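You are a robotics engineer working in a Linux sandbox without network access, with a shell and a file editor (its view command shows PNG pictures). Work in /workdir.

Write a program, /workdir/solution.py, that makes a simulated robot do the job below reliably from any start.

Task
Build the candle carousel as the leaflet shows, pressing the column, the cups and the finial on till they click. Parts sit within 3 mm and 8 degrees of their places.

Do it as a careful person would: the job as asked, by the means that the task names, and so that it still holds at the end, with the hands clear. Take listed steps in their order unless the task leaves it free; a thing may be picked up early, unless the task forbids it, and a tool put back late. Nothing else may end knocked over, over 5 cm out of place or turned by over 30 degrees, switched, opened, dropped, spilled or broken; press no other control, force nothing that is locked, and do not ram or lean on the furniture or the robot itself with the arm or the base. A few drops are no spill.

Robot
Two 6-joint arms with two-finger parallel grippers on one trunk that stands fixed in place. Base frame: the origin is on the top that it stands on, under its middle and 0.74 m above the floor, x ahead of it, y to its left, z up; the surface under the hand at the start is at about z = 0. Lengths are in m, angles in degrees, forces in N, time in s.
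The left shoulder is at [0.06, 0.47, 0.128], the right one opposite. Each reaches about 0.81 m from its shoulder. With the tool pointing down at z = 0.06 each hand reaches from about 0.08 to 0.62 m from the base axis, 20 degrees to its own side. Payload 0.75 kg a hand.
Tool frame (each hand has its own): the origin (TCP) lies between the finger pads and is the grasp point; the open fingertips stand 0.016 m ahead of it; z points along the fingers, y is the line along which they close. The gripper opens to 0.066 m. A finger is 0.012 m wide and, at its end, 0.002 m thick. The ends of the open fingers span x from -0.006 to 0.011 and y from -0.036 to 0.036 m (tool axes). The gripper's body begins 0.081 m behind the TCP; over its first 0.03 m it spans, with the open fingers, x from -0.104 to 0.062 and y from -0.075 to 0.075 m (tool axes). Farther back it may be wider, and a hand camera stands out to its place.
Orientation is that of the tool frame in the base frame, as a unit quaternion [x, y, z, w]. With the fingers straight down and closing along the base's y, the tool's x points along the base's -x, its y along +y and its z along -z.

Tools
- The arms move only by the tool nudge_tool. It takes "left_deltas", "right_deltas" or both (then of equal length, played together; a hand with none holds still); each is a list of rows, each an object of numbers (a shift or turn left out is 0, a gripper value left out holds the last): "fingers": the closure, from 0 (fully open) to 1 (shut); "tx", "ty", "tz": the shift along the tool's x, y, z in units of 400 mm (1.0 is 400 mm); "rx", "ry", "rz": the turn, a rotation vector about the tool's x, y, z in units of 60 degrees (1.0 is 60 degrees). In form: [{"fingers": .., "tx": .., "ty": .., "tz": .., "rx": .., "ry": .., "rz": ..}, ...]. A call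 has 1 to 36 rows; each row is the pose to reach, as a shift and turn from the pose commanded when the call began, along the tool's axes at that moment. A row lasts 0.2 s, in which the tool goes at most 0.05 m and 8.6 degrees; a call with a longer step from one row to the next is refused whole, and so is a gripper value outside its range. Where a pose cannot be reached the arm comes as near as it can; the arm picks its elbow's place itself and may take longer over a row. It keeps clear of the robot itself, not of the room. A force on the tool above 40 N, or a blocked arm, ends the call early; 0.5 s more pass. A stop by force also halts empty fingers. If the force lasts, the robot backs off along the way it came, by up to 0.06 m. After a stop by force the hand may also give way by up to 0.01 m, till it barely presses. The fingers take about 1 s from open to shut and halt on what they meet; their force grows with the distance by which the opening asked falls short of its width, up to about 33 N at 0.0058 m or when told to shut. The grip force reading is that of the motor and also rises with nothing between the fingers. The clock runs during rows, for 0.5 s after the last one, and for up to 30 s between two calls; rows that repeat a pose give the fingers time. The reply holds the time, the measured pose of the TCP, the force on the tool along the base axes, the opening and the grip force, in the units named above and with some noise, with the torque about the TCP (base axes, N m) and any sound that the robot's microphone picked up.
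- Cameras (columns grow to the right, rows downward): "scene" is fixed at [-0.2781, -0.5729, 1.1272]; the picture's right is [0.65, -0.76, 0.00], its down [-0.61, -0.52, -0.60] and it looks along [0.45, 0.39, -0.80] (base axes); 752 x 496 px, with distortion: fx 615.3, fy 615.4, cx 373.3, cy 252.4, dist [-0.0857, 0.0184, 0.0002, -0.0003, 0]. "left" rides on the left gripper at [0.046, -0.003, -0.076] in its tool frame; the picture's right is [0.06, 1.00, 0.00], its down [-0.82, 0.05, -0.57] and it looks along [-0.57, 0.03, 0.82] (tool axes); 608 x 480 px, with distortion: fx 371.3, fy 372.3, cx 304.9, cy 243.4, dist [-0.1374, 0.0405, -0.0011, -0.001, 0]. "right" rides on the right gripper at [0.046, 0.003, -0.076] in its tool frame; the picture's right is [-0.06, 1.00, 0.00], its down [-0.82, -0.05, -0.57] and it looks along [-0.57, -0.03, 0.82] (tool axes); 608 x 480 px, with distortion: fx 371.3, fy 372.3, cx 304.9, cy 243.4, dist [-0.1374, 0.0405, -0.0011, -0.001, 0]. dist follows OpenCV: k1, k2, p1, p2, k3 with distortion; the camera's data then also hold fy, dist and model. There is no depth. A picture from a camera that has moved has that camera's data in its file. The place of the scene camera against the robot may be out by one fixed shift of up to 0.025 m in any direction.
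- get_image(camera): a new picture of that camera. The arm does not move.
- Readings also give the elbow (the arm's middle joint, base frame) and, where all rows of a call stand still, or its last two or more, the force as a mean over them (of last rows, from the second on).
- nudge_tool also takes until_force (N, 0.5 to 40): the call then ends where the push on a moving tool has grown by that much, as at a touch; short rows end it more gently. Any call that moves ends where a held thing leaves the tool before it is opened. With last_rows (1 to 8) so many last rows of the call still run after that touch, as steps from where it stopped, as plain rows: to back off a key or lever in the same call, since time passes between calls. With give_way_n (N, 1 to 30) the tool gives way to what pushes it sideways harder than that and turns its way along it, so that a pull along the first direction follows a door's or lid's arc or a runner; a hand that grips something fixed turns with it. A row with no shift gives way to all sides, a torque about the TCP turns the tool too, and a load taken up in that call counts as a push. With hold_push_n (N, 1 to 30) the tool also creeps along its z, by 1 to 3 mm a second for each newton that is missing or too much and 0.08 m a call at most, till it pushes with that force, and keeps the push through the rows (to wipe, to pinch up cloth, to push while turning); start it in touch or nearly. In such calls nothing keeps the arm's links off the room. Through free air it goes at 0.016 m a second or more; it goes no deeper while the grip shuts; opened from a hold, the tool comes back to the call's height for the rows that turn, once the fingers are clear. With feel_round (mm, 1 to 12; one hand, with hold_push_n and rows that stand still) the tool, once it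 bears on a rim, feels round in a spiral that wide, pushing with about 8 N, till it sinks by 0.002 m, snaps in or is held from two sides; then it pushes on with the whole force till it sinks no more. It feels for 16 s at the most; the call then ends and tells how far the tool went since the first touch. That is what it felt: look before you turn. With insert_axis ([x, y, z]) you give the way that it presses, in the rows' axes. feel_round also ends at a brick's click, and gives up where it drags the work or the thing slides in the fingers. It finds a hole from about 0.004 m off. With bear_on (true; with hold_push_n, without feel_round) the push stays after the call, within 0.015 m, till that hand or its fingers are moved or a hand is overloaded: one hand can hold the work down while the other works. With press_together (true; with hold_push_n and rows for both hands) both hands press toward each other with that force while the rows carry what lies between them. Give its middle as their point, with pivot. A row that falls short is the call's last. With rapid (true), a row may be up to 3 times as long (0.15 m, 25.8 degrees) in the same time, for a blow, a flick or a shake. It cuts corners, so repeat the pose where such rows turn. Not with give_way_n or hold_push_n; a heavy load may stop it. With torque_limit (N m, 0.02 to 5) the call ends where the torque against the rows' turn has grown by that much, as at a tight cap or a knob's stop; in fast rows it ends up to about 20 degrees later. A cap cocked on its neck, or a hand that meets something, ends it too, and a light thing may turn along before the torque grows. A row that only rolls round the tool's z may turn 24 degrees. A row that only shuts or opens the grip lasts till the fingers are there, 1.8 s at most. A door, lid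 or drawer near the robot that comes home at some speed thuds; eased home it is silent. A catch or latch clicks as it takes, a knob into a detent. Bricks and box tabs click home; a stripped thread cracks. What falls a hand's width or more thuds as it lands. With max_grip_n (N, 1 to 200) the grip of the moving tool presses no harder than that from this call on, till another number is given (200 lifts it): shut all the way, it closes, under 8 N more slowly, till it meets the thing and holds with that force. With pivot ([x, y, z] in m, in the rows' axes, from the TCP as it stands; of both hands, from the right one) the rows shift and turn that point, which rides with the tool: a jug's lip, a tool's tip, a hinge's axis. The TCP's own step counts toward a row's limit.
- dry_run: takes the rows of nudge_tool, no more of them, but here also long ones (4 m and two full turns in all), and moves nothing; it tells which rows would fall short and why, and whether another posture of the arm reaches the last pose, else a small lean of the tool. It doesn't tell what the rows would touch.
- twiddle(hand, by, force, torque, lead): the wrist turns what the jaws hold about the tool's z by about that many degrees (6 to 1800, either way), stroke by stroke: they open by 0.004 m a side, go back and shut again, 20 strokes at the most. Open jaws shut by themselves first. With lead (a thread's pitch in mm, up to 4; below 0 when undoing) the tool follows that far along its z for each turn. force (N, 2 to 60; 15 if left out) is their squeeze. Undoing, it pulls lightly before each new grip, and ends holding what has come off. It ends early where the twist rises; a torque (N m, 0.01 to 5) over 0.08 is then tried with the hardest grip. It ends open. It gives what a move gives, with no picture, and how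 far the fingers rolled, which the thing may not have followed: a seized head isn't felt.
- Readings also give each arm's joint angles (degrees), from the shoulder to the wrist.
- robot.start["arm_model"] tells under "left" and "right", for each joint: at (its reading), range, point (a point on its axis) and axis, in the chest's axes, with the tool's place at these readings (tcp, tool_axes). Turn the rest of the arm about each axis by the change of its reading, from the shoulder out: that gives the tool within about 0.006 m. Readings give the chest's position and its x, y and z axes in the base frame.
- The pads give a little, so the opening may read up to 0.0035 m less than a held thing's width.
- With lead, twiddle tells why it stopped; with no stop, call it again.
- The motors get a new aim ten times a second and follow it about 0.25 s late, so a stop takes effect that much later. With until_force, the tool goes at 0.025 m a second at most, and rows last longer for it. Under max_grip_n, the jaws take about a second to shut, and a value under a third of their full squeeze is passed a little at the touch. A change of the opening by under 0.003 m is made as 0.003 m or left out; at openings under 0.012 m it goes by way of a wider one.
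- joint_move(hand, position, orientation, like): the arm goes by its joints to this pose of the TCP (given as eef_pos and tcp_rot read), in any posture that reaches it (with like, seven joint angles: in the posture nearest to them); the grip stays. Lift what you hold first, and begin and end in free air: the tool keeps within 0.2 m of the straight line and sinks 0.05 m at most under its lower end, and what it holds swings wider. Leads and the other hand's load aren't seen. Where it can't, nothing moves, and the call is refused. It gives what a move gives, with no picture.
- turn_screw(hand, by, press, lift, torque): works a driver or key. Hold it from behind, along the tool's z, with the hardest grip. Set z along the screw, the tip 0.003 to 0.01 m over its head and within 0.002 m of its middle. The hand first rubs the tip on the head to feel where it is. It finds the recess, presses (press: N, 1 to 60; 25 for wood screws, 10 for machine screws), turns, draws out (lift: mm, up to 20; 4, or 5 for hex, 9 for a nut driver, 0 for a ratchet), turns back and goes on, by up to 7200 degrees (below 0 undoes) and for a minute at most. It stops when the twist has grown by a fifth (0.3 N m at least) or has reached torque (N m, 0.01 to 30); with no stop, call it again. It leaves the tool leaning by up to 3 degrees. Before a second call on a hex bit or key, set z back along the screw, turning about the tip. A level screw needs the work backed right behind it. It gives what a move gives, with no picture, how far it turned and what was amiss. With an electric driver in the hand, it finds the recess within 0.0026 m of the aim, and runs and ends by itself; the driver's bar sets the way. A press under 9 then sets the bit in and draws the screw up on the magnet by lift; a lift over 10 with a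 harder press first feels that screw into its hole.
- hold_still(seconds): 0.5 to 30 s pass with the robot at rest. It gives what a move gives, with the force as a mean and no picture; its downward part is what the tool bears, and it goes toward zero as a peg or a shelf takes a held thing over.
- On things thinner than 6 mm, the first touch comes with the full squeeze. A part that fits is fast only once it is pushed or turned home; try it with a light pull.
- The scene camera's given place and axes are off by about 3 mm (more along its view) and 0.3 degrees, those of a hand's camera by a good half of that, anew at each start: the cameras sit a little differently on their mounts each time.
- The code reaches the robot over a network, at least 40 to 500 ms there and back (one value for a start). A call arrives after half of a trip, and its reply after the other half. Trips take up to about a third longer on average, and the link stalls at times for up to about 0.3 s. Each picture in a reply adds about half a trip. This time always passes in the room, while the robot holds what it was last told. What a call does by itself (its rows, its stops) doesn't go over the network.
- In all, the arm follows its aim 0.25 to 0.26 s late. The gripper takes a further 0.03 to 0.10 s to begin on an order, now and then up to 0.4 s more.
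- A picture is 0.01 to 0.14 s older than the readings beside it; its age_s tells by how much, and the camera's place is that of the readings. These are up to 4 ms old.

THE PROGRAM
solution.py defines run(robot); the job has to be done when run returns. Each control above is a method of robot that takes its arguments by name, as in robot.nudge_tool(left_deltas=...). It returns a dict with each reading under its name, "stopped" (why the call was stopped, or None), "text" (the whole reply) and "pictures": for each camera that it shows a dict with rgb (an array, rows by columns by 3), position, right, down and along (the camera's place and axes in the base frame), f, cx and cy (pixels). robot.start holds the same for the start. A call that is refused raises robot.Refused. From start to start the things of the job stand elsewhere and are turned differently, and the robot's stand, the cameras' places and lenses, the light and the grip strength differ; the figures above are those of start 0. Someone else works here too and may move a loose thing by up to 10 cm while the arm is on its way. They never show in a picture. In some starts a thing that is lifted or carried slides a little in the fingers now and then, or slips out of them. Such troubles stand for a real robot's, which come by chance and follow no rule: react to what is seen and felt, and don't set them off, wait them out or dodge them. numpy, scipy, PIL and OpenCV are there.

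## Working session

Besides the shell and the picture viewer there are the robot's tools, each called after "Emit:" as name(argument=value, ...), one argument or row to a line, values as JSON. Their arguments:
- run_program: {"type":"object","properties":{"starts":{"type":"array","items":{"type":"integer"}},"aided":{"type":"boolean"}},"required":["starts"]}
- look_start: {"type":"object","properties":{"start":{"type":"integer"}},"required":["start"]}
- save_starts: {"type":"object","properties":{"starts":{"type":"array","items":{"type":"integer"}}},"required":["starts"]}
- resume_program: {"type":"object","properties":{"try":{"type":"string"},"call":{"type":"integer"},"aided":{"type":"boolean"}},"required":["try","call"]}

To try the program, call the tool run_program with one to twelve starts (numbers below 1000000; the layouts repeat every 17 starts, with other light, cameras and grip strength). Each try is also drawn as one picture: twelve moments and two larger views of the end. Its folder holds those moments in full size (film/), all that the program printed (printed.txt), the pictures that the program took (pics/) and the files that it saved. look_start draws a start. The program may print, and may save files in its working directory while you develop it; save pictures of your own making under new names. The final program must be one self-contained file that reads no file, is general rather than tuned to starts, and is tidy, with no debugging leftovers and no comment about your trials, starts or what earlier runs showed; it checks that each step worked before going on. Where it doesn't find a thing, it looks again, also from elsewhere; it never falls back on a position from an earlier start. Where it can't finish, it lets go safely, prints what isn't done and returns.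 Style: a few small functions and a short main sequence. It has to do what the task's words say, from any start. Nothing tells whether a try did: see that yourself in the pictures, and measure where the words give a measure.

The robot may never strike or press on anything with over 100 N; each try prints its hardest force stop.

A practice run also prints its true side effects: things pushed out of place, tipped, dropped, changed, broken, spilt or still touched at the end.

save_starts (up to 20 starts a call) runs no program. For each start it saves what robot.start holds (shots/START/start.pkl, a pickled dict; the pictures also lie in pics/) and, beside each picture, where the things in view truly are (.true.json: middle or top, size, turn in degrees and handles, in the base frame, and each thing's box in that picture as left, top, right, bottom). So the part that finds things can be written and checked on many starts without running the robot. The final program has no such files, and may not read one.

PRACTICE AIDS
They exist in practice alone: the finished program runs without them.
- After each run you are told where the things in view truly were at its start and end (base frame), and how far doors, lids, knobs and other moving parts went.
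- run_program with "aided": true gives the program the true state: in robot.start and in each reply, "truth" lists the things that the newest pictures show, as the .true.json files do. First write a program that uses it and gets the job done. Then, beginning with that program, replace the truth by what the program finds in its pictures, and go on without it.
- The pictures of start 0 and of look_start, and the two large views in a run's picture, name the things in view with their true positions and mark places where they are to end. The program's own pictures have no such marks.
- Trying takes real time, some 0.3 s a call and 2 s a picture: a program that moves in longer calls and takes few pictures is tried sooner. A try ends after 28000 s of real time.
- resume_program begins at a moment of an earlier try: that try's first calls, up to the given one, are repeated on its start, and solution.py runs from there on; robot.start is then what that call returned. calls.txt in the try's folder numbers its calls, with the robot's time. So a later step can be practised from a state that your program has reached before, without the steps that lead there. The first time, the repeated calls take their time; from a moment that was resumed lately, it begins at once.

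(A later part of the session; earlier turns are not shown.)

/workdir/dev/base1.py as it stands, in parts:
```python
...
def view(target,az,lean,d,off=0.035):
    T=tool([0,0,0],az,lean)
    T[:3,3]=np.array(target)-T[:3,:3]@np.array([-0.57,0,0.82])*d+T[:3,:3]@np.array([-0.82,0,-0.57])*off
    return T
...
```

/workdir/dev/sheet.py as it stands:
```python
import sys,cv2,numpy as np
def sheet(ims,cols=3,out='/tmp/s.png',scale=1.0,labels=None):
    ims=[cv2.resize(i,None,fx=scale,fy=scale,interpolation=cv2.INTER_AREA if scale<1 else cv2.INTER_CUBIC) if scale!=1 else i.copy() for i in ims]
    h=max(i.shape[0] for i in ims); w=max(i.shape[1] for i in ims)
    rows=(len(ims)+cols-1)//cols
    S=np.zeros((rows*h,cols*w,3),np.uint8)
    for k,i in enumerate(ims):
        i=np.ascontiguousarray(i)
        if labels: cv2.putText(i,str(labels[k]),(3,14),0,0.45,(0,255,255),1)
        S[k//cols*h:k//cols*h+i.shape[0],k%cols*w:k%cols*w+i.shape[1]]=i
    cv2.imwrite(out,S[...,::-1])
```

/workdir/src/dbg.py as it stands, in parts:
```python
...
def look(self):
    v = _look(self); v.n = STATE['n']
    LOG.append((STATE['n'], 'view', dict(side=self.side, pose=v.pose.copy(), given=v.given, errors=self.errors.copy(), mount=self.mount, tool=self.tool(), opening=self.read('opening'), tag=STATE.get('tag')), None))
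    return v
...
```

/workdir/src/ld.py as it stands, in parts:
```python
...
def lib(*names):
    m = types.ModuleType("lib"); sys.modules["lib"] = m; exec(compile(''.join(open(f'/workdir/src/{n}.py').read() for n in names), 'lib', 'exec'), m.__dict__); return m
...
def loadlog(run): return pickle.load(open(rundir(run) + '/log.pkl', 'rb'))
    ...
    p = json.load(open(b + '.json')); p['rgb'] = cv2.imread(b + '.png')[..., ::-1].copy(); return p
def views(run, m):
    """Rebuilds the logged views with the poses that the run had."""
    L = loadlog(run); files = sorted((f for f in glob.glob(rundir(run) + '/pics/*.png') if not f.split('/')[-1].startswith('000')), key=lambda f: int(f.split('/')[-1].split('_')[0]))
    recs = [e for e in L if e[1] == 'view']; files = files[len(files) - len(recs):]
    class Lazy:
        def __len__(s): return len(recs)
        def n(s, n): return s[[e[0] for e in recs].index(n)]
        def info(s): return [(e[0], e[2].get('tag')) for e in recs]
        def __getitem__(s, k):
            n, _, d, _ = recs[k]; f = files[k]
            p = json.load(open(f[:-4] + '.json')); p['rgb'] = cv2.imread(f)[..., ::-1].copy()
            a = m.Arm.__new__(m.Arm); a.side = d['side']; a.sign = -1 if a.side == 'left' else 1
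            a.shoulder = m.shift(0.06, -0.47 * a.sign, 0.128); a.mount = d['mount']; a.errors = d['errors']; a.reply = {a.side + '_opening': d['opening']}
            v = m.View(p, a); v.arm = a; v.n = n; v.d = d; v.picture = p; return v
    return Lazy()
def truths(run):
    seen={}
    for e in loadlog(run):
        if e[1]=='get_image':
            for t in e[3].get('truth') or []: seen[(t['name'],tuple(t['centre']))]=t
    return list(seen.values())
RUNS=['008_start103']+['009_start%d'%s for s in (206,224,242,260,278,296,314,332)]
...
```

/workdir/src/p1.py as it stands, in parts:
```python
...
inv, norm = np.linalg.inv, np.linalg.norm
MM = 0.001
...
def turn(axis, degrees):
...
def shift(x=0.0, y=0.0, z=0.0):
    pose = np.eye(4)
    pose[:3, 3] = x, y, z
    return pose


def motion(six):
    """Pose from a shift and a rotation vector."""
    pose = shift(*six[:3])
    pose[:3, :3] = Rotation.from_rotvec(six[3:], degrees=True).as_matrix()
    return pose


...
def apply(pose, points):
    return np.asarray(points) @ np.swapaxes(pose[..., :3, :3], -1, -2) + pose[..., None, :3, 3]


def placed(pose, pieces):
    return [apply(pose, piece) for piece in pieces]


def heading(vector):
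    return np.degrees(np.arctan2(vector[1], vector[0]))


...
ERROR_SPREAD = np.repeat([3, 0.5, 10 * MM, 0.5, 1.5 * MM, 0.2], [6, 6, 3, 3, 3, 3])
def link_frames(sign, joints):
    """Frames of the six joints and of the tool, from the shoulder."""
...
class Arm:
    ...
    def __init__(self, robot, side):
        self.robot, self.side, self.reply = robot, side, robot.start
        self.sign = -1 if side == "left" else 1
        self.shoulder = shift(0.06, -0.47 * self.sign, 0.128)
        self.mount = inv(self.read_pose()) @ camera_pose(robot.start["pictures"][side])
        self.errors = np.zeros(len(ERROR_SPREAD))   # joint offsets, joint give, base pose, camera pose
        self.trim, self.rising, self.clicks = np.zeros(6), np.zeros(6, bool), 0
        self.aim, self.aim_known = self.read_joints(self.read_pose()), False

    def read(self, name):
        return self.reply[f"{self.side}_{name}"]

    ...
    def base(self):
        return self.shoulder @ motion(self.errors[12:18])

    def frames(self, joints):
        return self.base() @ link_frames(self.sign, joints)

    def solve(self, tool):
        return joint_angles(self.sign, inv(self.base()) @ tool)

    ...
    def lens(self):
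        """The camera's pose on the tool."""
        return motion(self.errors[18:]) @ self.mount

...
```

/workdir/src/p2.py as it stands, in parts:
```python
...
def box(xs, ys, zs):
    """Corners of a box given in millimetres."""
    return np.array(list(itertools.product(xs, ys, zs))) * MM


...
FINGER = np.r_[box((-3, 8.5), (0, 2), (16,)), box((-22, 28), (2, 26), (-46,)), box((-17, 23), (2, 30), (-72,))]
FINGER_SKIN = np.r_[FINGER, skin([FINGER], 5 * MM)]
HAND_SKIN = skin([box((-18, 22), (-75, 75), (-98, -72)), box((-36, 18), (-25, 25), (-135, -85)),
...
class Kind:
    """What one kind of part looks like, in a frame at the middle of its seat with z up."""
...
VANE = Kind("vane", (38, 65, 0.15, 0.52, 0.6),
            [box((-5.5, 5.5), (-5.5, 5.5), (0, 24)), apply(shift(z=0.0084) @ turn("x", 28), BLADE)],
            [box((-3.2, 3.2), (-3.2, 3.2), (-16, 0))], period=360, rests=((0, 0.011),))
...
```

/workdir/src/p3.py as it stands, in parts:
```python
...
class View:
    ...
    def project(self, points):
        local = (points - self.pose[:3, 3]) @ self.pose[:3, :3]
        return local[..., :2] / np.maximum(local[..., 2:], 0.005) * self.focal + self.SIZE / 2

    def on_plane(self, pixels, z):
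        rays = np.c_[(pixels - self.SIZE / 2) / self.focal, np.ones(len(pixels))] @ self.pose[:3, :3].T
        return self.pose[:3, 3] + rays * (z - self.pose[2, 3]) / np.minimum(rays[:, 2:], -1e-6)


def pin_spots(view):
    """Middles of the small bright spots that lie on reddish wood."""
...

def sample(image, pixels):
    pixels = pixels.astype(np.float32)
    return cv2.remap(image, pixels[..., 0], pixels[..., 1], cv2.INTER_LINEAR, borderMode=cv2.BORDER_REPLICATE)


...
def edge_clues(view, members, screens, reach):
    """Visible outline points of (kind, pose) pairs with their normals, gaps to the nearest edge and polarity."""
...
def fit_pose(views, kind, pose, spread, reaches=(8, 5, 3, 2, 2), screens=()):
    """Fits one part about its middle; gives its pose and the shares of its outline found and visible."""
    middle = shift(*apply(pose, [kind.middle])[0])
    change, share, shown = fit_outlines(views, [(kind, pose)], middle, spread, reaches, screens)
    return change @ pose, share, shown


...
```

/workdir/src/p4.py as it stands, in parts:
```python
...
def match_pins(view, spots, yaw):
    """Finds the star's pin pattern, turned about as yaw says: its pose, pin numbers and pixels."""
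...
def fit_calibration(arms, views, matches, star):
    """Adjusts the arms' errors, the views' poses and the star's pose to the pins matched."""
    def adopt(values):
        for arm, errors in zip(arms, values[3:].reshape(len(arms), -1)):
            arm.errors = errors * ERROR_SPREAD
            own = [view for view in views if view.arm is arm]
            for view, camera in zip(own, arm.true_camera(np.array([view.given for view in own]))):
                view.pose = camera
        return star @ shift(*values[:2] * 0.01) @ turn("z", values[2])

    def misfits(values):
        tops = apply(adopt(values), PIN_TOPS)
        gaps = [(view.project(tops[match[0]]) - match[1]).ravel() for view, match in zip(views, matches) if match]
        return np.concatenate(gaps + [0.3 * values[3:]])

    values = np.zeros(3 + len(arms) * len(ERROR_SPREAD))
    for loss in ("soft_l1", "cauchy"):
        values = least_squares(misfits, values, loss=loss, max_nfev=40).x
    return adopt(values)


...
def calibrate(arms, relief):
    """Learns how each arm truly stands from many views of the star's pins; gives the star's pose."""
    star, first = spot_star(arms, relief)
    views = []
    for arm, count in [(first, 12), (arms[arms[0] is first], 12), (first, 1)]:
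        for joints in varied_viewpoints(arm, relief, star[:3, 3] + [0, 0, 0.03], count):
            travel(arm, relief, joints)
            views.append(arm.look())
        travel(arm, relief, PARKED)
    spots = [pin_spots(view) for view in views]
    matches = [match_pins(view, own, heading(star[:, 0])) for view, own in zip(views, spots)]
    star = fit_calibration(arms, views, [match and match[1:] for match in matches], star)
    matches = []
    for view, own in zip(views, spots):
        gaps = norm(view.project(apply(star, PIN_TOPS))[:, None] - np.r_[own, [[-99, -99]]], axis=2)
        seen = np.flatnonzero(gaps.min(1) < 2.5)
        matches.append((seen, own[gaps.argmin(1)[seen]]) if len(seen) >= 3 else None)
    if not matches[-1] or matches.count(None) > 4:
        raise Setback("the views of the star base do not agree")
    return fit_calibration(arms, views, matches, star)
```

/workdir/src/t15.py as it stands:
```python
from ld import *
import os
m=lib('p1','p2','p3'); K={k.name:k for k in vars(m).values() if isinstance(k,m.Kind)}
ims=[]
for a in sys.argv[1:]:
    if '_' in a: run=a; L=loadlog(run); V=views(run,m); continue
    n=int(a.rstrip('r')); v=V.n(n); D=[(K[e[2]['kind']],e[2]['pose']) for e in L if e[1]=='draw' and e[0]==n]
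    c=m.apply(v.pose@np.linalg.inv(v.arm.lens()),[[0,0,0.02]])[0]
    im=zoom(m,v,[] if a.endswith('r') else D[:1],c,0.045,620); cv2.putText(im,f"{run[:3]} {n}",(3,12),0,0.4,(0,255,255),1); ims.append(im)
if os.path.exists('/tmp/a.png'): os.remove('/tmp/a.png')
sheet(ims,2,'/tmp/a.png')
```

View /tmp/a.png

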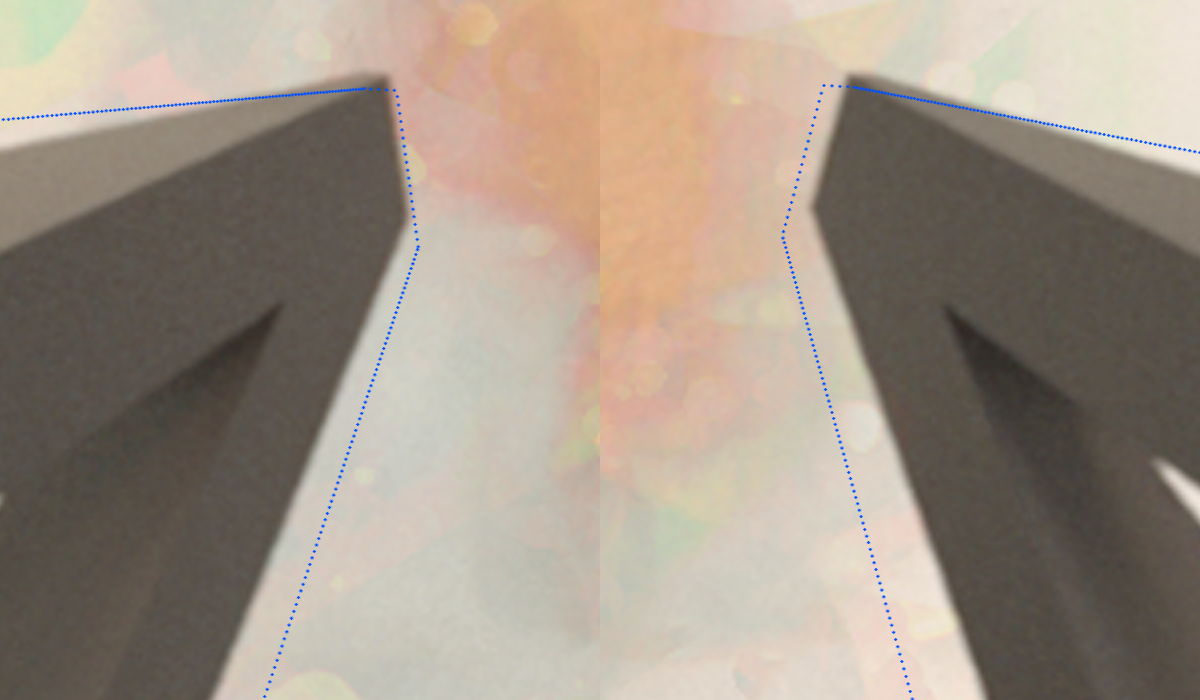

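```bash
cd /workdir/src; cat > t18.py <<'E'
from ld import *
import os
m=lib('p1','p2','p3'); inv=np.linalg.inv; norm=np.linalg.norm
def corners(views, guess):
    grey=np.percentile([v.lab[...,0] for v in views],80,axis=0).astype(np.float32)
    out=[]
    grid=np.mgrid[-20:20:0.25,-20:20:0.25].transpose(1,2,0)
    for g,inward in zip(guess,(-1,1)):
        w=m.sample(grey,g+grid); dark=w<np.percentile(w,[3,60]).mean()
        P=grid[dark]; out.append(g+P[np.argmax(P@[inward,-1])])
    return np.array(out)
R=[]
for run in RUNS+['010_start0','010_start1','010_start2','010_start3','012_start2','012_start3']:
    try: V=views(run,m); vs=[V[k] for k in range(min(28,len(V)))]
    except Exception as e: print(run,e); continue
    last={d[2]['side']:d[2] for d in loadlog(run) if d[1]=='view'}
    for side in ('left','right'):
        own=[v for v in vs if v.arm.side==side]
        v=own[0]; v.pose=v.arm.mount; op=np.mean([o.d['opening'] for o in own])
        c=corners(own,v.project(np.array([[-.004,op/2,.016],[-.004,-op/2,.016]])))
        res=[]
        for T in (v.arm.mount, m.motion(last[side]['errors'][18:])@v.arm.mount):
            v.pose=T
            r=m.least_squares(lambda p:(v.project(p+np.array([[0,op/2,0],[0,-op/2,0]]))-c).ravel(),[0,0,.016]); res+=[*r.x*1000]
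        R.append(res); print(run,side,np.array(res),r.fun.round(1),round(op*1000,2))
R=np.array(R); print(R.mean(0),R.std(0)); print(R[::2].mean(0),R[1::2].mean(0))
E
OMP_NUM_THREADS=1 python t18.py
```

```text
008_start103 left [ 1.95 -2.26 16.13  2.36 -1.29 15.63] [-0.   0.1  0.  -0.1] 66.0
008_start103 right [ 2.41 -1.6  15.49  0.36 -0.34 15.09] [-0.  -0.6  0.   0.6] 66.0
009_start206 left [ 3.73  0.41 12.78  3.36 -0.34 15.98] [-0.   0.8  0.  -0.8] 66.0
009_start206 right [ 1.97 -1.68 16.42  2.07  1.06 15.83] [-0.  -0.5  0.   0.5] 66.0
009_start224 left [ 2.84 -0.77 14.52  1.91  0.48 15.06] [-0.   0.4  0.  -0.4] 65.9
009_start224 right [ 1.33 -0.32  8.78  3.32  1.88  5.38] [ -0.9 -15.9   0.9  16.3] 65.9
009_start242 left [ 2.62 -2.16 14.92 -0.55 -0.21 15.41] [-0.   0.4  0.  -0.4] 66.0
009_start242 right [ 1.21 -1.6  18.07  0.32 -1.08 16.21] [-0.  -0.5  0.   0.5] 66.0
009_start260 left [ 0.67 -1.42 18.85  0.3  -0.85 16.41] [-0.  0.  0. -0.] 66.1
009_start260 right [ 0.01  0.35 20.32  1.26 -0.62 18.06] [-0.  -0.2  0.   0.2] 66.1
009_start278 left [ 1.58 -1.26 16.98  1.27 -0.63 15.9 ] [-0.   0.2  0.  -0.2] 66.0
009_start278 right [ 2.03  0.85 16.13  0.69  1.4  17.15] [-0.  -0.6  0.   0.6] 66.0
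009_start296 left [ 2.72  1.3  15.11  3.4  -0.71 16.33] [-0.   0.6  0.  -0.6] 66.0
009_start296 right [ 2.37 -2.19 15.64  0.25 -1.06 16.5 ] [-0.  -0.8  0.   0.8] 66.0
009_start314 left [ 1.94 -0.83 16.19  3.13  0.19 16.21] [-0.   0.2  0.  -0.2] 66.0
009_start314 right [ 2.13  0.6  16.02  3.38  1.45 17.32] [-0.  -0.6  0.   0.6] 66.0
009_start332 left [ 0.96 -0.47 18.55  2.14  0.15 15.73] [-0.   0.2  0.  -0.2] 66.0
009_start332 right [ 2.38 -1.97 15.77  2.3  -1.6  16.88] [-0.  -0.6  0.   0.6] 66.0
010_start0 left [ 0.96 -0.35 18.42  1.32  0.72 16.23] [-0.   0.3  0.  -0.3] 65.9
010_start0 right [ 2.41 -1.31 15.78  2.36 -0.02 16.78] [-0.  -0.5  0.   0.5] 65.9
010_start1 left [ 1.47  1.14 17.6   1.25 -0.76 15.64] [-0.   0.1  0.  -0.1] 66.0
010_start1 right [ 1.02 -0.26 18.19  1.35  0.33 15.25] [-0.  -0.2  0.   0.2] 66.0
010_start2 left [ 3.47  0.5  13.55  2.15 -0.48 14.81] [-0.   0.5  0.  -0.5] 65.9
010_start2 right [ 1.39 -0.84 17.5   1.21 -1.16 16.21] [-0.  -0.5  0.   0.5] 65.9
010_start3 left [ 2.62 -0.89 15.1   3.34 -0.89 15.5 ] [-0.   0.2  0.  -0.2] 65.9
010_start3 right [ 2.89 -0.23 14.27  6.45  1.   10.02] [-0.  -0.7  0.   0.7] 65.9Traceback (most recent call last):
  File "/workdir/src/t18.py", line 19, in <module>
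    v=own[0]; v.pose=v.arm.mount; op=np.mean([o.d['opening'] for o in own])
      ~~~^^^
IndexError: list index out of range
```

```bash
cd /workdir/src; cat > t17.py <<'E'
from ld import *
import os
m=lib('p1','p2','p3'); inv=np.linalg.inv
exec(open('t18.py').read().split('R=[]')[0].split('norm=np.linalg.norm')[1])
ims=[]
run='010_start2'
V=views(run,m); vs=[V[k] for k in range(28)]
own=[v for v in vs if v.arm.side=='left']
v=own[0]; v.pose=v.arm.mount; op=.066
G=v.project(np.array([[-.004,op/2,.016],[-.004,-op/2,.016]])); C=corners(own,G); print(G,C,v.arm.mount, m.FINGER[:4]*1000)
v.rgb=np.percentile([o.rgb for o in own],80,axis=0).astype(np.uint8)
for g,c in zip(G,C):
    s=4
    A=np.array([[s,0,200-s*g[0]],[0,s,150-s*g[1]]]); im=cv2.warpAffine(v.rgb,A,(400,400),flags=cv2.INTER_CUBIC)
    for u,col in ((g,(0,0,255)),(c,(255,0,0))):
        u=u@A[:,:2].T+A[:,2]; cv2.circle(im,(int(u[0]),int(u[1])),3,col,-1)
    ims.append(im)
if os.path.exists('/tmp/a.png'): os.remove('/tmp/a.png')
sheet(ims,2,'/tmp/a.png')
E
python t17.py
```

```text
[[443.56 223.38]
 [210.72 211.43]] [[454.06 203.63]
 [206.72 191.43]] [[ 0.06 -0.82 -0.57  0.05]
 [ 1.    0.05  0.03 -0.  ]
 [ 0.   -0.58  0.82 -0.08]
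 [ 0.    0.    0.    1.  ]] [[-3.   0.  16. ]
 [-3.   2.  16. ]
 [ 8.5  0.  16. ]
 [ 8.5  2.  16. ]]
```

View /tmp/a.png

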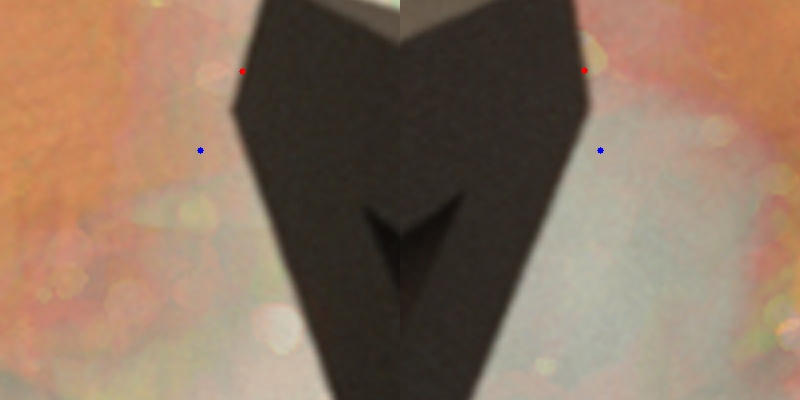

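```bash
cd /workdir/src; sed -i 's/\[\[-.004,op\/2,.016\],\[-.004,-op\/2,.016\]\]/[[.009,op\/2,.016],[.009,-op\/2,.016]]/; s/,.012_start2.,.012_start3.//' t18.py; OMP_NUM_THREADS=1 python t18.py | cut -c5-
```

```text
start103 left [ 7.79 -2.39 15.89  8.21 -1.42 15.37] [ 0.1 -1.  -0.1  1. ] 66.0
start103 right [ 8.8  -1.59 15.14  6.75 -0.33 14.74] [ 0.  0. -0. -0.] 66.0
start206 left [ 8.33  0.22 12.5   7.96 -0.53 15.7 ] [ 0.  -0.7 -0.   0.7] 66.0
start206 right [ 6.67 -1.66 16.33  6.77  1.07 15.75] [ 0.   0.  -0.  -0.1] 66.0
start224 left [ 9.82 -0.93 14.32  8.88  0.32 14.85] [ 0.  -0.5 -0.   0.5] 65.9
start224 right [ 6.41 -3.68 19.47  8.44 -1.47 16.06] [ 0.   0.5 -0.  -0.5] 65.9
start242 left [12.42 -2.21 14.74  9.25 -0.26 15.25] [ 0.  -0.7 -0.   0.7] 66.0
start242 right [ 8.49 -1.66 17.86  7.6  -1.13 16.  ] [-0.  -0.3  0.   0.3] 66.0
start260 left [ 8.73 -1.64 18.1   8.37 -1.08 15.67] [ 0.  -0.2 -0.   0.2] 66.1
start260 right [ 5.36  0.41 20.26  6.6  -0.57 18.  ] [ 0.   0.4 -0.  -0.4] 66.1
start278 left [ 8.33 -1.44 16.68  8.01 -0.81 15.59] [ 0.  -0.6 -0.   0.6] 66.0
start278 right [ 9.54  0.88 15.73  8.2   1.44 16.78] [ 0.   0.3 -0.  -0.3] 66.0
start296 left [ 8.14  1.13 14.91  8.82 -0.89 16.12] [ 0.  -0.7 -0.   0.7] 66.0
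start296 right [ 9.73 -2.12 15.5   7.61 -0.99 16.37] [ 0.   0.2 -0.  -0.2] 66.0
start314 left [ 6.77 -0.96 16.07  7.96  0.06 16.1 ] [-0.   0.2  0.  -0.2] 66.0
start314 right [ 7.4   0.63 15.83  8.65  1.48 17.13] [ 0.   0.9 -0.1 -0.9] 66.0
start332 left [ 8.47 -0.55 18.2   9.65  0.07 15.41] [ 0.  -0.5 -0.   0.5] 66.0
start332 right [ 8.78 -2.   15.59  8.7  -1.64 16.72] [-0.  -0.5  0.   0.5] 66.0
start0 left [ 7.9  -0.52 18.23  8.25  0.55 16.04] [ 0.  -0.8 -0.   0.8] 65.9
start0 right [ 9.7  -1.29 15.58  9.66 -0.   16.58] [-0.  -0.3  0.   0.3] 65.9
start1 left [ 8.71  0.95 17.36  8.48 -0.95 15.38] [ 0.  -0.8 -0.   0.7] 66.0
start1 right [ 6.57 -0.3  17.92  6.89  0.28 14.98] [-0. -0.  0.  0.] 66.0
start2 left [10.46  0.29 13.05  9.13 -0.68 14.29] [ 0.  -0.6 -0.   0.6] 65.9
start2 right [ 7.4  -0.83 17.27  7.22 -1.15 15.97] [ 0.  0. -0. -0.] 65.9
start3 left [ 8.09 -1.02 15.06  8.81 -1.03 15.47] [ 0.  -0.8 -0.   0.8] 65.9
start3 right [ 3.29 -2.85 21.3   6.85 -1.61 17.07] [ 0.   0.1 -0.  -0.1] 65.9
16 -0.97 16.5   8.14 -0.43 15.9 ] [1.72 1.22 2.02 0.88 0.87 0.81]
77 -0.7  15.78  8.6  -0.51 15.48] [ 7.55 -1.24 17.21  7.69 -0.35 16.32]
```

```bash
cd /workdir/src; python - <<'E'
import re
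s=open('p3.py').read()
s=s.replace('''def sample(image, pixels):''','''def fingertip_corners(views):
    """The pixels of the open fingers' inner corners, which show dark in all of one camera's views."""
    grey = np.percentile([view.lab[..., 0] for view in views], 80, axis=0).astype(np.float32)
    window = np.mgrid[-22:22:0.25, -22:22:0.25].T
    corners = []
    for guess, inward in zip(views[0].project_held(FINGERTIPS), (-1, 1)):
        levels = sample(grey, guess + window)
        dark = window[levels < np.percentile(levels, [3, 60]).mean()]
        corners.append(guess + dark[np.argmax(dark @ [inward, -1])])
    return np.array(corners)


def sample(image, pixels):''')
s=s.replace('''    def on_plane(self, pixels, z):''','''    def project_held(self, points):
        return self.project(apply(self.pose @ inv(self.arm.lens()), points))

    def on_plane(self, pixels, z):''')
open('p3.py','w').write(s)
s=open('p2.py').read()
s=s.replace('FINGER_SKIN =','FINGERTIPS = box((8.2,), (33, -33), (16,))\nFINGER_SKIN =')
open('p2.py','w').write(s)
s=open('p4.py').read()
s=s.replace('''    """Adjusts the arms' errors, the views' poses and the star's pose to the pins matched."""
    def adopt(values):
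        for arm, errors in zip(arms, values[3:].reshape(len(arms), -1)):
            arm.errors = errors * ERROR_SPREAD
            own = [view for view in views if view.arm is arm]
''','''    """Adjusts the arms' errors, the views' poses and the star's pose to the pins matched and to the fingertips."""
    by_arm = [[view for view in views if view.arm is arm] for arm in arms]
    corners = [fingertip_corners(own) for own in by_arm]

    def adopt(values):
        for arm, own, errors in zip(arms, by_arm, values[3:].reshape(len(arms), -1)):
            arm.errors = errors * ERROR_SPREAD
''')
s=s.replace('''        return np.concatenate(gaps + [0.3 * values[3:]])''','''        gaps += TIPW * [(own[0].project_held(FINGERTIPS) - seen).ravel() for own, seen in zip(by_arm, corners)]
        return np.concatenate(gaps + [0.3 * values[3:]])''')
open('p4.py','w').write(s)
E
cat > t19.py <<'E'
from ld import *
m=lib('p1','p2','p3','p4'); inv=np.linalg.inv; norm=np.linalg.norm
import re
for run in (RUNS+['010_start0','010_start1','010_start2','010_start3'])[int(sys.argv[1])::2]:
    V=views(run,m); vs=[V[k] for k in range(30)]
    k0=next(k for k in range(6) if (lambda mt: mt and len(mt[1])>=5)(m.match_pins(vs[k],m.pin_spots(vs[k]),0)))
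    star0=m.match_pins(vs[k0],m.pin_spots(vs[k0]),0)[0]; vs=vs[k0+1:k0+26]
    arms=[next(v.arm for v in vs if v.arm.side==s) for s in ('left','right')]
    for v in vs: v.arm=arms[v.arm.side=='right']
    spots=[m.pin_spots(v) for v in vs]
    matches=[m.match_pins(v,o,m.heading(star0[:,0])) for v,o in zip(vs,spots)]
    line=run
    tr=[t for t in truths(run) if t['name']=='star base'][0]['centre']
    for w in (0,1,4):
        m.TIPW=w
        star=m.fit_calibration(arms,vs,[x and x[1:] for x in matches],star0)
        M=[];G=[]
        for v,o in zip(vs,spots):
            gaps=norm(v.project(m.apply(star,m.PIN_TOPS))[:,None]-np.r_[o,[[-99,-99]]],axis=2); seen=np.flatnonzero(gaps.min(1)<2.5); G+=list(gaps.min(1)[seen])
        t=[np.abs(next(v for v in vs if v.arm is a).project_held(m.FINGERTIPS)-m.fingertip_corners([v for v in vs if v.arm is a])).max() for a in arms]
        line+=f" | {len(G)} rms {np.sqrt(np.mean(np.square(G))):.2f} tip {t[0]:.1f} {t[1]:.1f} chi {sum(((a.errors/m.ERROR_SPREAD)**2).sum() for a in arms):.0f} star {(star[:2,3]-tr[:2]+np.array([.01,0]))*1000}"
    print(line)
E
(OMP_NUM_THREADS=1 python t19.py 0 > /tmp/o0 2>&1 & OMP_NUM_THREADS=1 python t19.py 1 > /tmp/o1 2>&1; wait); cat /tmp/o0 /tmp/o1 | cut -c5-
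```

```text
start103 | 132 rms 0.55 tip 6.0 7.2 chi 14 star [ 1.96 -2.97] | 132 rms 0.56 tip 5.2 5.8 chi 14 star [ 2.15 -3.01] | 132 rms 0.74 tip 0.2 0.2 chi 22 star [ 2.98 -3.16]
start224 | 131 rms 0.49 tip 3.2 5.2 chi 23 star [-4.4  -0.81] | 131 rms 0.50 tip 2.0 4.8 chi 27 star [-5.   -0.89] | 131 rms 0.67 tip 0.5 1.0 chi 42 star [-3.89 -1.13]
start260 | 134 rms 0.35 tip 4.2 4.2 chi 12 star [-3.19  2.73] | 134 rms 0.40 tip 2.8 5.2 chi 15 star [-2.91  2.84] | 134 rms 0.55 tip 0.2 0.2 chi 26 star [-3.31  2.74]
start296 | 137 rms 0.40 tip 3.8 4.5 chi 11 star [-4.93 -2.83] | 138 rms 0.47 tip 3.5 2.2 chi 14 star [-4.61 -2.74] | 138 rms 0.56 tip 0.2 0.5 chi 24 star [-5.07 -2.84]
start332 | 136 rms 0.28 tip 4.5 6.8 chi 9 star [3.59 0.15] | 136 rms 0.33 tip 3.2 6.0 chi 6 star [ 2.82 -0.02] | 136 rms 0.62 tip 0.5 0.5 chi 11 star [3.25 0.03]
start1 | 125 rms 0.57 tip 4.0 6.5 chi 21 star [ 1.5  -2.93] | 125 rms 0.60 tip 3.0 4.8 chi 17 star [ 2.46 -2.81] | 125 rms 0.71 tip 0.2 0.2 chi 23 star [ 3.02 -2.73]
start3 | 131 rms 0.47 tip 5.2 7.0 chi 27 star [-2.44 -0.74] | 131 rms 0.51 tip 4.8 6.8 chi 32 star [-2.31 -0.27] | 131 rms 0.76 tip 0.5 0.5 chi 42 star [-0.62 -0.69]
start206 | 132 rms 0.45 tip 1.8 5.2 chi 15 star [ 6.59 -0.45] | 132 rms 0.48 tip 0.8 4.5 chi 16 star [ 7.06 -0.43] | 132 rms 0.63 tip 0.2 0.8 chi 22 star [ 8.11 -0.5 ]
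start242 | 133 rms 0.29 tip 3.0 4.2 chi 14 star [-2.89  0.31] | 133 rms 0.44 tip 0.8 1.2 chi 17 star [-3.09  0.52] | 133 rms 0.48 tip 0.0 0.2 chi 21 star [-3.03  0.51]
start278 | 131 rms 0.44 tip 3.2 6.5 chi 11 star [3.72 0.2 ] | 131 rms 0.49 tip 0.8 5.8 chi 11 star [3.48 0.03] | 130 rms 0.59 tip 0.5 0.5 chi 22 star [ 2.52 -0.19]
start314 | 134 rms 0.31 tip 1.0 6.2 chi 8 star [3.16 0.02] | 134 rms 0.33 tip 0.5 5.5 chi 10 star [3.21 0.  ] | 134 rms 0.57 tip 0.0 0.2 chi 22 star [1.44 0.18]
start0 | 135 rms 0.32 tip 2.5 6.5 chi 6 star [2.67 2.41] | 135 rms 0.35 tip 1.0 4.8 chi 7 star [2.16 2.52] | 135 rms 0.46 tip 0.5 0.2 chi 15 star [2.07 2.34]
start2 | 135 rms 0.46 tip 4.2 4.2 chi 9 star [ 6.83 -1.38] | 135 rms 0.50 tip 3.0 4.2 chi 10 star [ 6.34 -1.27] | 135 rms 0.60 tip 0.5 0.5 chi 19 star [ 5.64 -1.41]
```

```bash
cd /workdir/src; python - <<'E'
s=open('p4.py').read()
s=s.replace('''    """Adjusts the arms' errors, the views' poses and the star's pose to the pins matched and to the fingertips."""
    by_arm = [[view for view in views if view.arm is arm] for arm in arms]
    corners = [fingertip_corners(own) for own in by_arm]

    def adopt(values):
        for arm, own, errors in zip(arms, by_arm, values[3:].reshape(len(arms), -1)):
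            arm.errors = errors * ERROR_SPREAD
''','''    """Adjusts the arms' errors, the views' poses and the star's pose to the pins matched."""
    def adopt(values):
        for arm, errors in zip(arms, values[3:].reshape(len(arms), -1)):
            arm.errors = errors * ERROR_SPREAD
            own = [view for view in views if view.arm is arm]
''')
s=s.replace('''        gaps += TIPW * [(own[0].project_held(FINGERTIPS) - seen).ravel() for own, seen in zip(by_arm, corners)]
''','')
s=s.replace('''    return fit_calibration(arms, views, matches, star)


# ------------------------------------------------------------ the workshop''','''    star = fit_calibration(arms, views, matches, star)
    for arm in arms:
        arm.jaws = arm.jaws @ shift(*fingertip_offset([view for view in views if view.arm is arm]))
    return star


# ------------------------------------------------------------ the workshop''')
open('p4.py','w').write(s)
s=open('p3.py').read()
a=s.index('def fingertip_corners'); b=s.index('def sample(')
s=s[:a]+'''def fingertip_offset(views):
    """How far the open fingers, which show dark in all views of their camera, are from where they are taken to be."""
    grey = np.percentile([view.lab[..., 0] for view in views], 80, axis=0).astype(np.float32)
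    window, corners = np.mgrid[-22:22:0.25, -22:22:0.25].T, []
    for guess, inward in zip(views[0].project_held(FINGERTIPS), (-1, 1)):
        levels = sample(grey, guess + window)
        dark = window[levels < np.percentile(levels, [3, 60]).mean()]
        corners.append(guess + dark[np.argmax(dark @ [inward, -1])])
    fit = least_squares(lambda offset: (views[0].project_held(FINGERTIPS + offset) - corners).ravel(), np.zeros(3))
    return fit.x if abs(fit.fun).max() < 2 and norm(fit.x) < 5 * MM else np.zeros(3)


'''+s[b:]
open('p3.py','w').write(s)
s=open('p1.py').read()
s=s.replace('''camera pose
        self.trim,''','''camera pose
        self.jaws = np.eye(4)                       # the fingers' true frame on the wrist's tool frame
        self.trim,''')
s=s.replace('''        return self.base() @ link_frames(self.sign, joints)
''','''        frames = self.base() @ link_frames(self.sign, joints)
        frames[..., -1, :, :] = frames[..., -1, :, :] @ self.jaws
        return frames
''')
s=s.replace("inv(self.base()) @ tool)","inv(self.base()) @ tool @ inv(self.jaws))")
s=s.replace("return motion(self.errors[18:]) @ self.mount","return inv(self.jaws) @ motion(self.errors[18:]) @ self.mount")
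open('p1.py','w').write(s)
s=open('dbg.py').read()
s=s.replace("mount=self.mount,","mount=self.mount, jaws=self.jaws,")
open('dbg.py','w').write(s)
s=open('ld.py').read()
s=s.replace("a.errors = d['errors'];","a.errors = d['errors']; a.jaws = d.get('jaws', JAWS.get((run.split('_')[1], a.side), np.eye(4)));")
s=s.replace("def views(run, m):","JAWS = {}\nfor k, x in {('start0','left'):(0.05,0.55,0.04),('start0','right'):(1.46,0,0.58)}.items(): JAWS[k]=np.eye(4); JAWS[k][:3,3]=np.array(x)/1000\ndef views(run, m):")
open('ld.py','w').write(s)
E
python t15.py 015_start0 709 785 613 666; grep -E "hold" ../runs/010_start0/say.txt | head -0; cat > t20.py <<'E'
from ld import *
m=lib('p1','p2','p3'); inv=np.linalg.inv
K={k.name:k for k in vars(m).values() if isinstance(k,m.Kind)}
for run in sys.argv[1:]:
    L=loadlog(run); W={e[0]:e[2] for e in L if e[1]=='view'}
    for e in L:
        if e[1]=='draw' and e[2]['text'].startswith('hold'):
            d=W[e[0]]; tool=d['pose']@inv(m.motion(d['errors'][18:])@d['mount'])@d.get('jaws',np.eye(4)); h=inv(tool)@e[2]['pose']
            z=m.apply(inv(h),[[.0028,0,.01]])[0,2]
            print(run[:3],e[0],d['side'],e[2]['text'][5:21],m.apply(h,[[0,0,z]])[0]*1000,round(z*1000,1),np.degrees(h[:2,2]))
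E
python t20.py 013_start0 014_start0 | awk 'NR%3==0'
```

```text
Traceback (most recent call last):
  File "/workdir/src/t20.py", line 5, in <module>
    L=loadlog(run); W={e[0]:e[2] for e in L if e[1]=='view'}
  File "/workdir/src/ld.py", line 8, in loadlog
    def loadlog(run): return pickle.load(open(rundir(run) + '/log.pkl', 'rb'))
                                         ~~~~^^^^^^^^^^^^^^^^^^^^^^^^^^^^^^^^
FileNotFoundError: [Errno 2] No such file or directory: '/workdir/runs/013_start0/log.pkl'
```

```bash
cd /workdir/src; python t20.py 010_start0 014_start0 | awk 'NR%3==0'
```

```text
010 126 left column 0.98 0.13 [ 3.63  0.72 12.09] 84.6 [53.25  0.05]
010 171 left cup 0.99 0.55 op [2.73 0.69 9.96] 22.9 [28.39 -0.18]
010 218 right cup 0.87 0.59 op [ 2.44 -0.11  9.91] 23.0 [14.67 -0.31]
010 258 right cup 0.77 0.67 op [ 5.36 -0.05 10.01] 22.7 [0.21 0.2 ]
010 296 right cup 0.91 0.67 op [ 5.53 -0.08  9.99] 24.1 [-0.15 -0.03]
010 336 right cup 0.94 0.65 op [ 3.81 -0.15 10.03] 22.1 [ 1.53 -0.09]
014 380 right candle 0.84 0.67 [ 2.41 -0.12 10.22] 46.5 [-28.7    0.29]
014 420 left candle 1.00 0.42 [1.09 0.35 8.98] 49.5 [29.24  0.06]
014 458 left candle 0.92 0.38 [ 3.39  0.7  10.17] 43.8 [15.38  0.42]
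014 491 left candle 0.86 0.53 [2.92 0.71 9.99] 46.1 [-0.28 -0.38]
014 527 left candle 0.90 0.55 [3.   0.64 9.99] 48.0 [-0.75 -0.81]
014 565 right hub 0.77 0.39 20 [ 3.67 -0.12 10.23] 27.5 [14.81 -0.11]
014 620 left vane 0.97 0.13 1 [ 2.91  0.19 10.07] 20.3 [29.57 -0.17]
014 657 left vane 1.00 0.14 1 [ 3.06  0.17 10.15] 22.1 [28.48 -0.16]
014 695 right vane 0.88 0.54 1 [ 3.82  1.09 10.66] 20.7 [30.25  0.92]
014 770 right vane 0.79 0.61 2 [ 2.66  0.12 10.04] 23.4 [-15.42  -0.05]
014 850 right vane 0.82 0.63 1 [ 1.77  0.68 10.29] 24.5 [-15.29   0.16]
014 911 right vane 1.00 0.18 1 [ 3.05  0.21 10.07] 19.5 [14.57 -0.22]
014 987 right vane 0.98 0.19 1 [ 3.23  0.14 10.11] 20.6 [14.15 -0.23]
```

```bash
cd /workdir/src; grep -E "refit vane|placed vane" ../runs/014_start0/say.txt ../runs/015_start0/say.txt | cut -c9-70; python dr.py 015_start0 646 694 709 785 014_start0 $(grep -E "refit vane" ../runs/014_start0/say.txt | sed -n '1p;5p;7p;9p' | sed 's/\[\([0-9]*\) .*/\1/')
```

```text
014_start0/say.txt:[603 912s] refit vane 0.92 0.98 [ 0.2 -0.3 
014_start0/say.txt:[606 915s] refit vane 0.87 1.00 [-0.6  0.2 
014_start0/say.txt:[635 954s] placed vane 0.91 0.98 [-0.3 -1.1
014_start0/say.txt:[640 965s] refit vane 0.89 0.99 [-0.1  0.9 
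014_start0/say.txt:[643 969s] refit vane 0.89 0.99 [ 0.1 -0.1 
014_start0/say.txt:[674 1006s] placed vane 0.93 0.96 [0.6 0.5 
014_start0/say.txt:[680 1017s] refit vane 0.95 0.81 [-0.3  0.2
014_start0/say.txt:[683 1021s] refit vane 0.89 0.71 [-0.1 -0.4
014_start0/say.txt:[756 1100s] placed vane 0.95 0.82 [ 0.  -1.
014_start0/say.txt:[760 1109s] refit vane 0.93 0.94 [-0.2 -1.1
014_start0/say.txt:[763 1112s] refit vane 0.87 0.68 [-0.1 -0.8
014_start0/say.txt:[893 1252s] placed vane 0.93 0.93 [ 0.  -0.
014_start0/say.txt:[896 1256s] refit vane 0.96 0.99 [-2.4 -0.7
014_start0/say.txt:[899 1260s] refit vane 0.91 0.99 [ 0.1 -0. 
015_start0/say.txt:[604 913s] refit vane 0.93 0.99 [-0.1 -0.2 
015_start0/say.txt:[607 917s] refit vane 0.85 1.00 [-0.3  0.  
015_start0/say.txt:[646 966s] placed vane 0.93 0.99 [ 0.1 -2.5
015_start0/say.txt:[651 977s] refit vane 0.93 0.99 [-0.4  0.2 
015_start0/say.txt:[654 980s] refit vane 0.88 1.00 [-0.2  0.  
015_start0/say.txt:[694 1027s] placed vane 0.93 0.99 [-0.1  2.
015_start0/say.txt:[700 1039s] refit vane 0.95 0.82 [-0.2  0.3
015_start0/say.txt:[703 1042s] refit vane 0.87 0.71 [-0.3 -0.6
```

View /tmp/a.png

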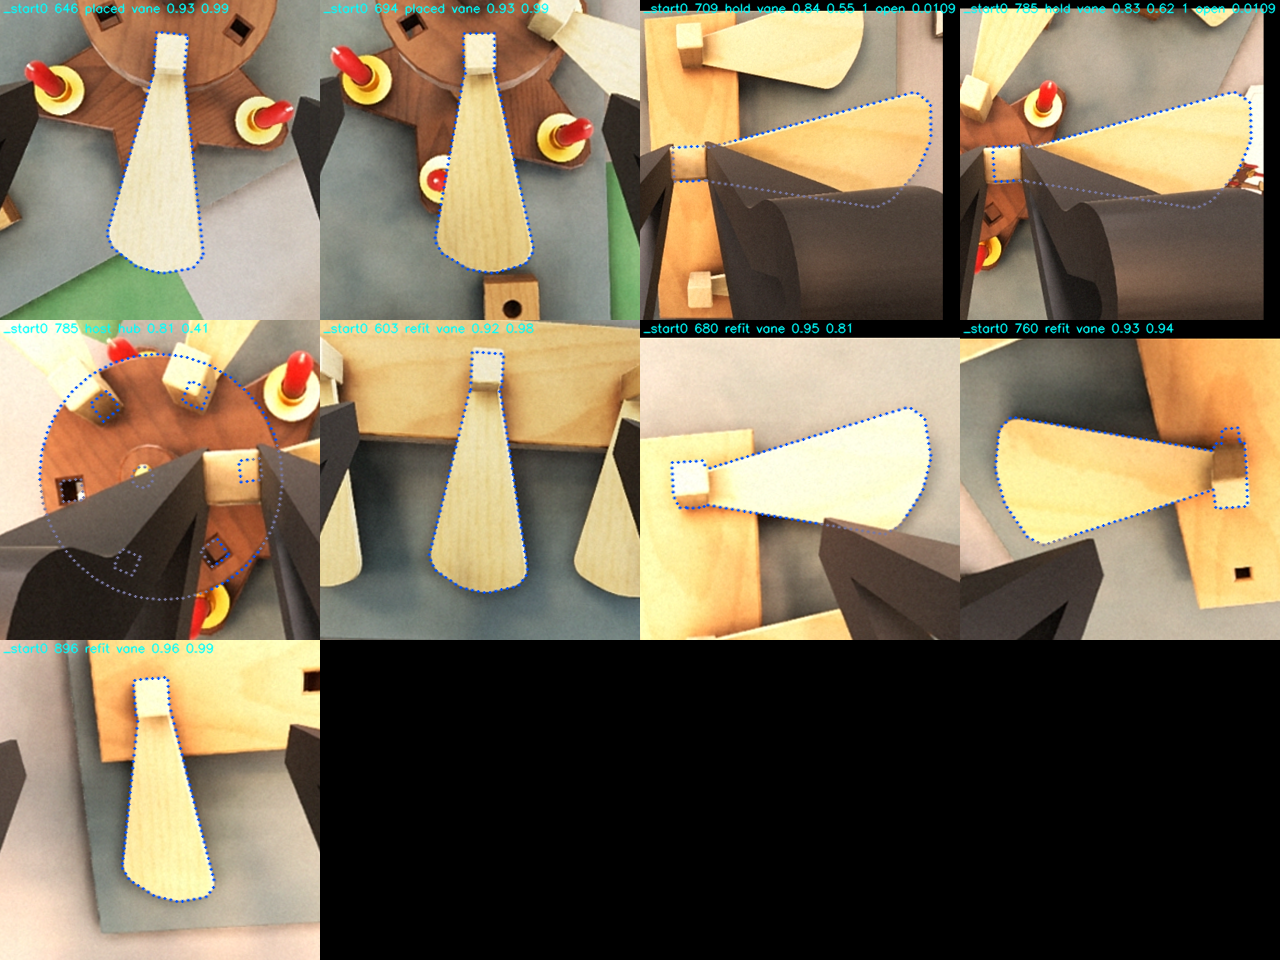

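```bash
cd /workdir/src; cat > t21.py <<'E'
from ld import *
m=lib('p1','p2','p3'); inv=np.linalg.inv; norm=np.linalg.norm; MM=.001
def shape(p):
    blade=np.concatenate([m.box((x,),(-y,y),(-p[4],p[4])) for x,y in [(5.5,p[5]),(p[6],p[7]),(p[8],p[9]),(p[10],p[11]),(p[12],p[13])]])
    return [m.box((-p[0],p[0]),(-p[0],p[0]),(0,p[1])), m.apply(m.shift(z=p[2]*MM)@m.turn('x',p[3]),blade)]
p0=np.array([5.5,24,8.4,28,1,6.3,74.8,22.4,80.2,19,83.5,12,85.6,4])
groups=[]
for run in ('014_start0','015_start0'):
    L=loadlog(run); V=views(run,m); D=[e for e in L if e[1]=='draw' and e[2]['kind']=='vane' and not e[2]['text'].startswith('hold')]
    for i,e in enumerate(D):
        if e[2]['text'].startswith('placed'): groups.append(([V.n(e[0])],e[2]['pose']))
        elif i and D[i-1][2]['text'].startswith('refit'): groups.append(([V.n(D[i-1][0]),V.n(e[0])],e[2]['pose']))
print(len(groups))
def sd(v,pieces,U):
    out=[]
    for P in pieces:
        px=v.project(P); h=px[cv2.convexHull(px.astype(np.float32),returnPoints=False).ravel()]; s=np.roll(h,-1,0)-h; n=s[:,::-1]*[1,-1]/norm(s,axis=1)[:,None]
        out.append((U@n.T-(n*h).sum(1)).max(1))
    return np.min(out,0)
p=p0.copy()
for it in range(3):
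    K=m.Kind('vane',m.VANE.colour,shape(p),period=360); E=[]
    for i,(vs,pose) in enumerate(groups):
        pose=m.fit_pose(vs,K,pose,m.FAMILIAR,(4,3,2,2))[0]; groups[i]=(vs,pose)
        for v in vs:
            c,_=m.edge_clues(v,[(K,pose)],[],2); c=c[c[:,6]>4]; E.append((i,v,v.project(c[:,:3])+c[:,3:5]*c[:,5:6]))
    def res(x):
        S=shape(p0+x[:14]); P=[m.placed(g[1]@m.motion(x[14+6*i:20+6*i]*[MM,MM,MM,1,1,1]),S) for i,g in enumerate(groups)]
        return np.concatenate([sd(v,P[i],U) for i,v,U in E]+[x[:14]*0.5,x[14:]*0.5])
    r=m.least_squares(res,np.r_[p-p0,np.zeros(6*len(groups))],loss='cauchy',f_scale=0.7,diff_step=None,max_nfev=8,x_scale=1)
    p=p0+r.x[:14]; print(p,np.median(abs(r.fun)), np.median(abs(res(np.r_[np.zeros(14),r.x[14:]*0]))))
E
time OMP_NUM_THREADS=1 python t21.py
```

```text
14
[ 5.46 22.81  7.58 30.12  0.7   6.15 73.57 21.92 79.06 19.41 83.05 11.07 85.06  3.77] 0.16544352713671628 0.6147200763127927
[ 5.46 22.67  7.51 30.32  0.71  6.15 73.7  21.96 79.16 19.24 83.18 10.55 85.    3.54] 0.1566715448332019 1.3731639436218188
[ 5.46 22.63  7.47 30.35  0.74  6.13 73.51 21.91 79.04 19.42 83.22 10.45 85.    3.44] 0.15635783055387265 1.4444002577242259
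real	0m15.444s
user	0m15.294s
sys	0m0.417s
```

```bash
cd /workdir/src; sed -n '/^\[620 /,/^\[641 /p;/^\[714 /,/^\[782 /p' ../runs/015_start0/say.txt | grep -E "down|hover|touch" | cut -d']' -f2- | cut -c1-70 | paste - - | column -t -s$'\t'
```

```text
bash: column: command not found
```

```bash
cd /workdir/src; (grep -E "down|hover|touch|NOTE|MOVE" ../runs/010_start0/say.txt | sed -n '1,50p';  grep -E "down|hover|touch|NOTE|MOVE" ../runs/014_start0/say.txt | sed -n '/MOVE hub/,/touch/p') | cut -d']' -f2- | cut -c1-70 | paste - - | column -t -s$'\t'
```

```text
bash: column: command not found
```

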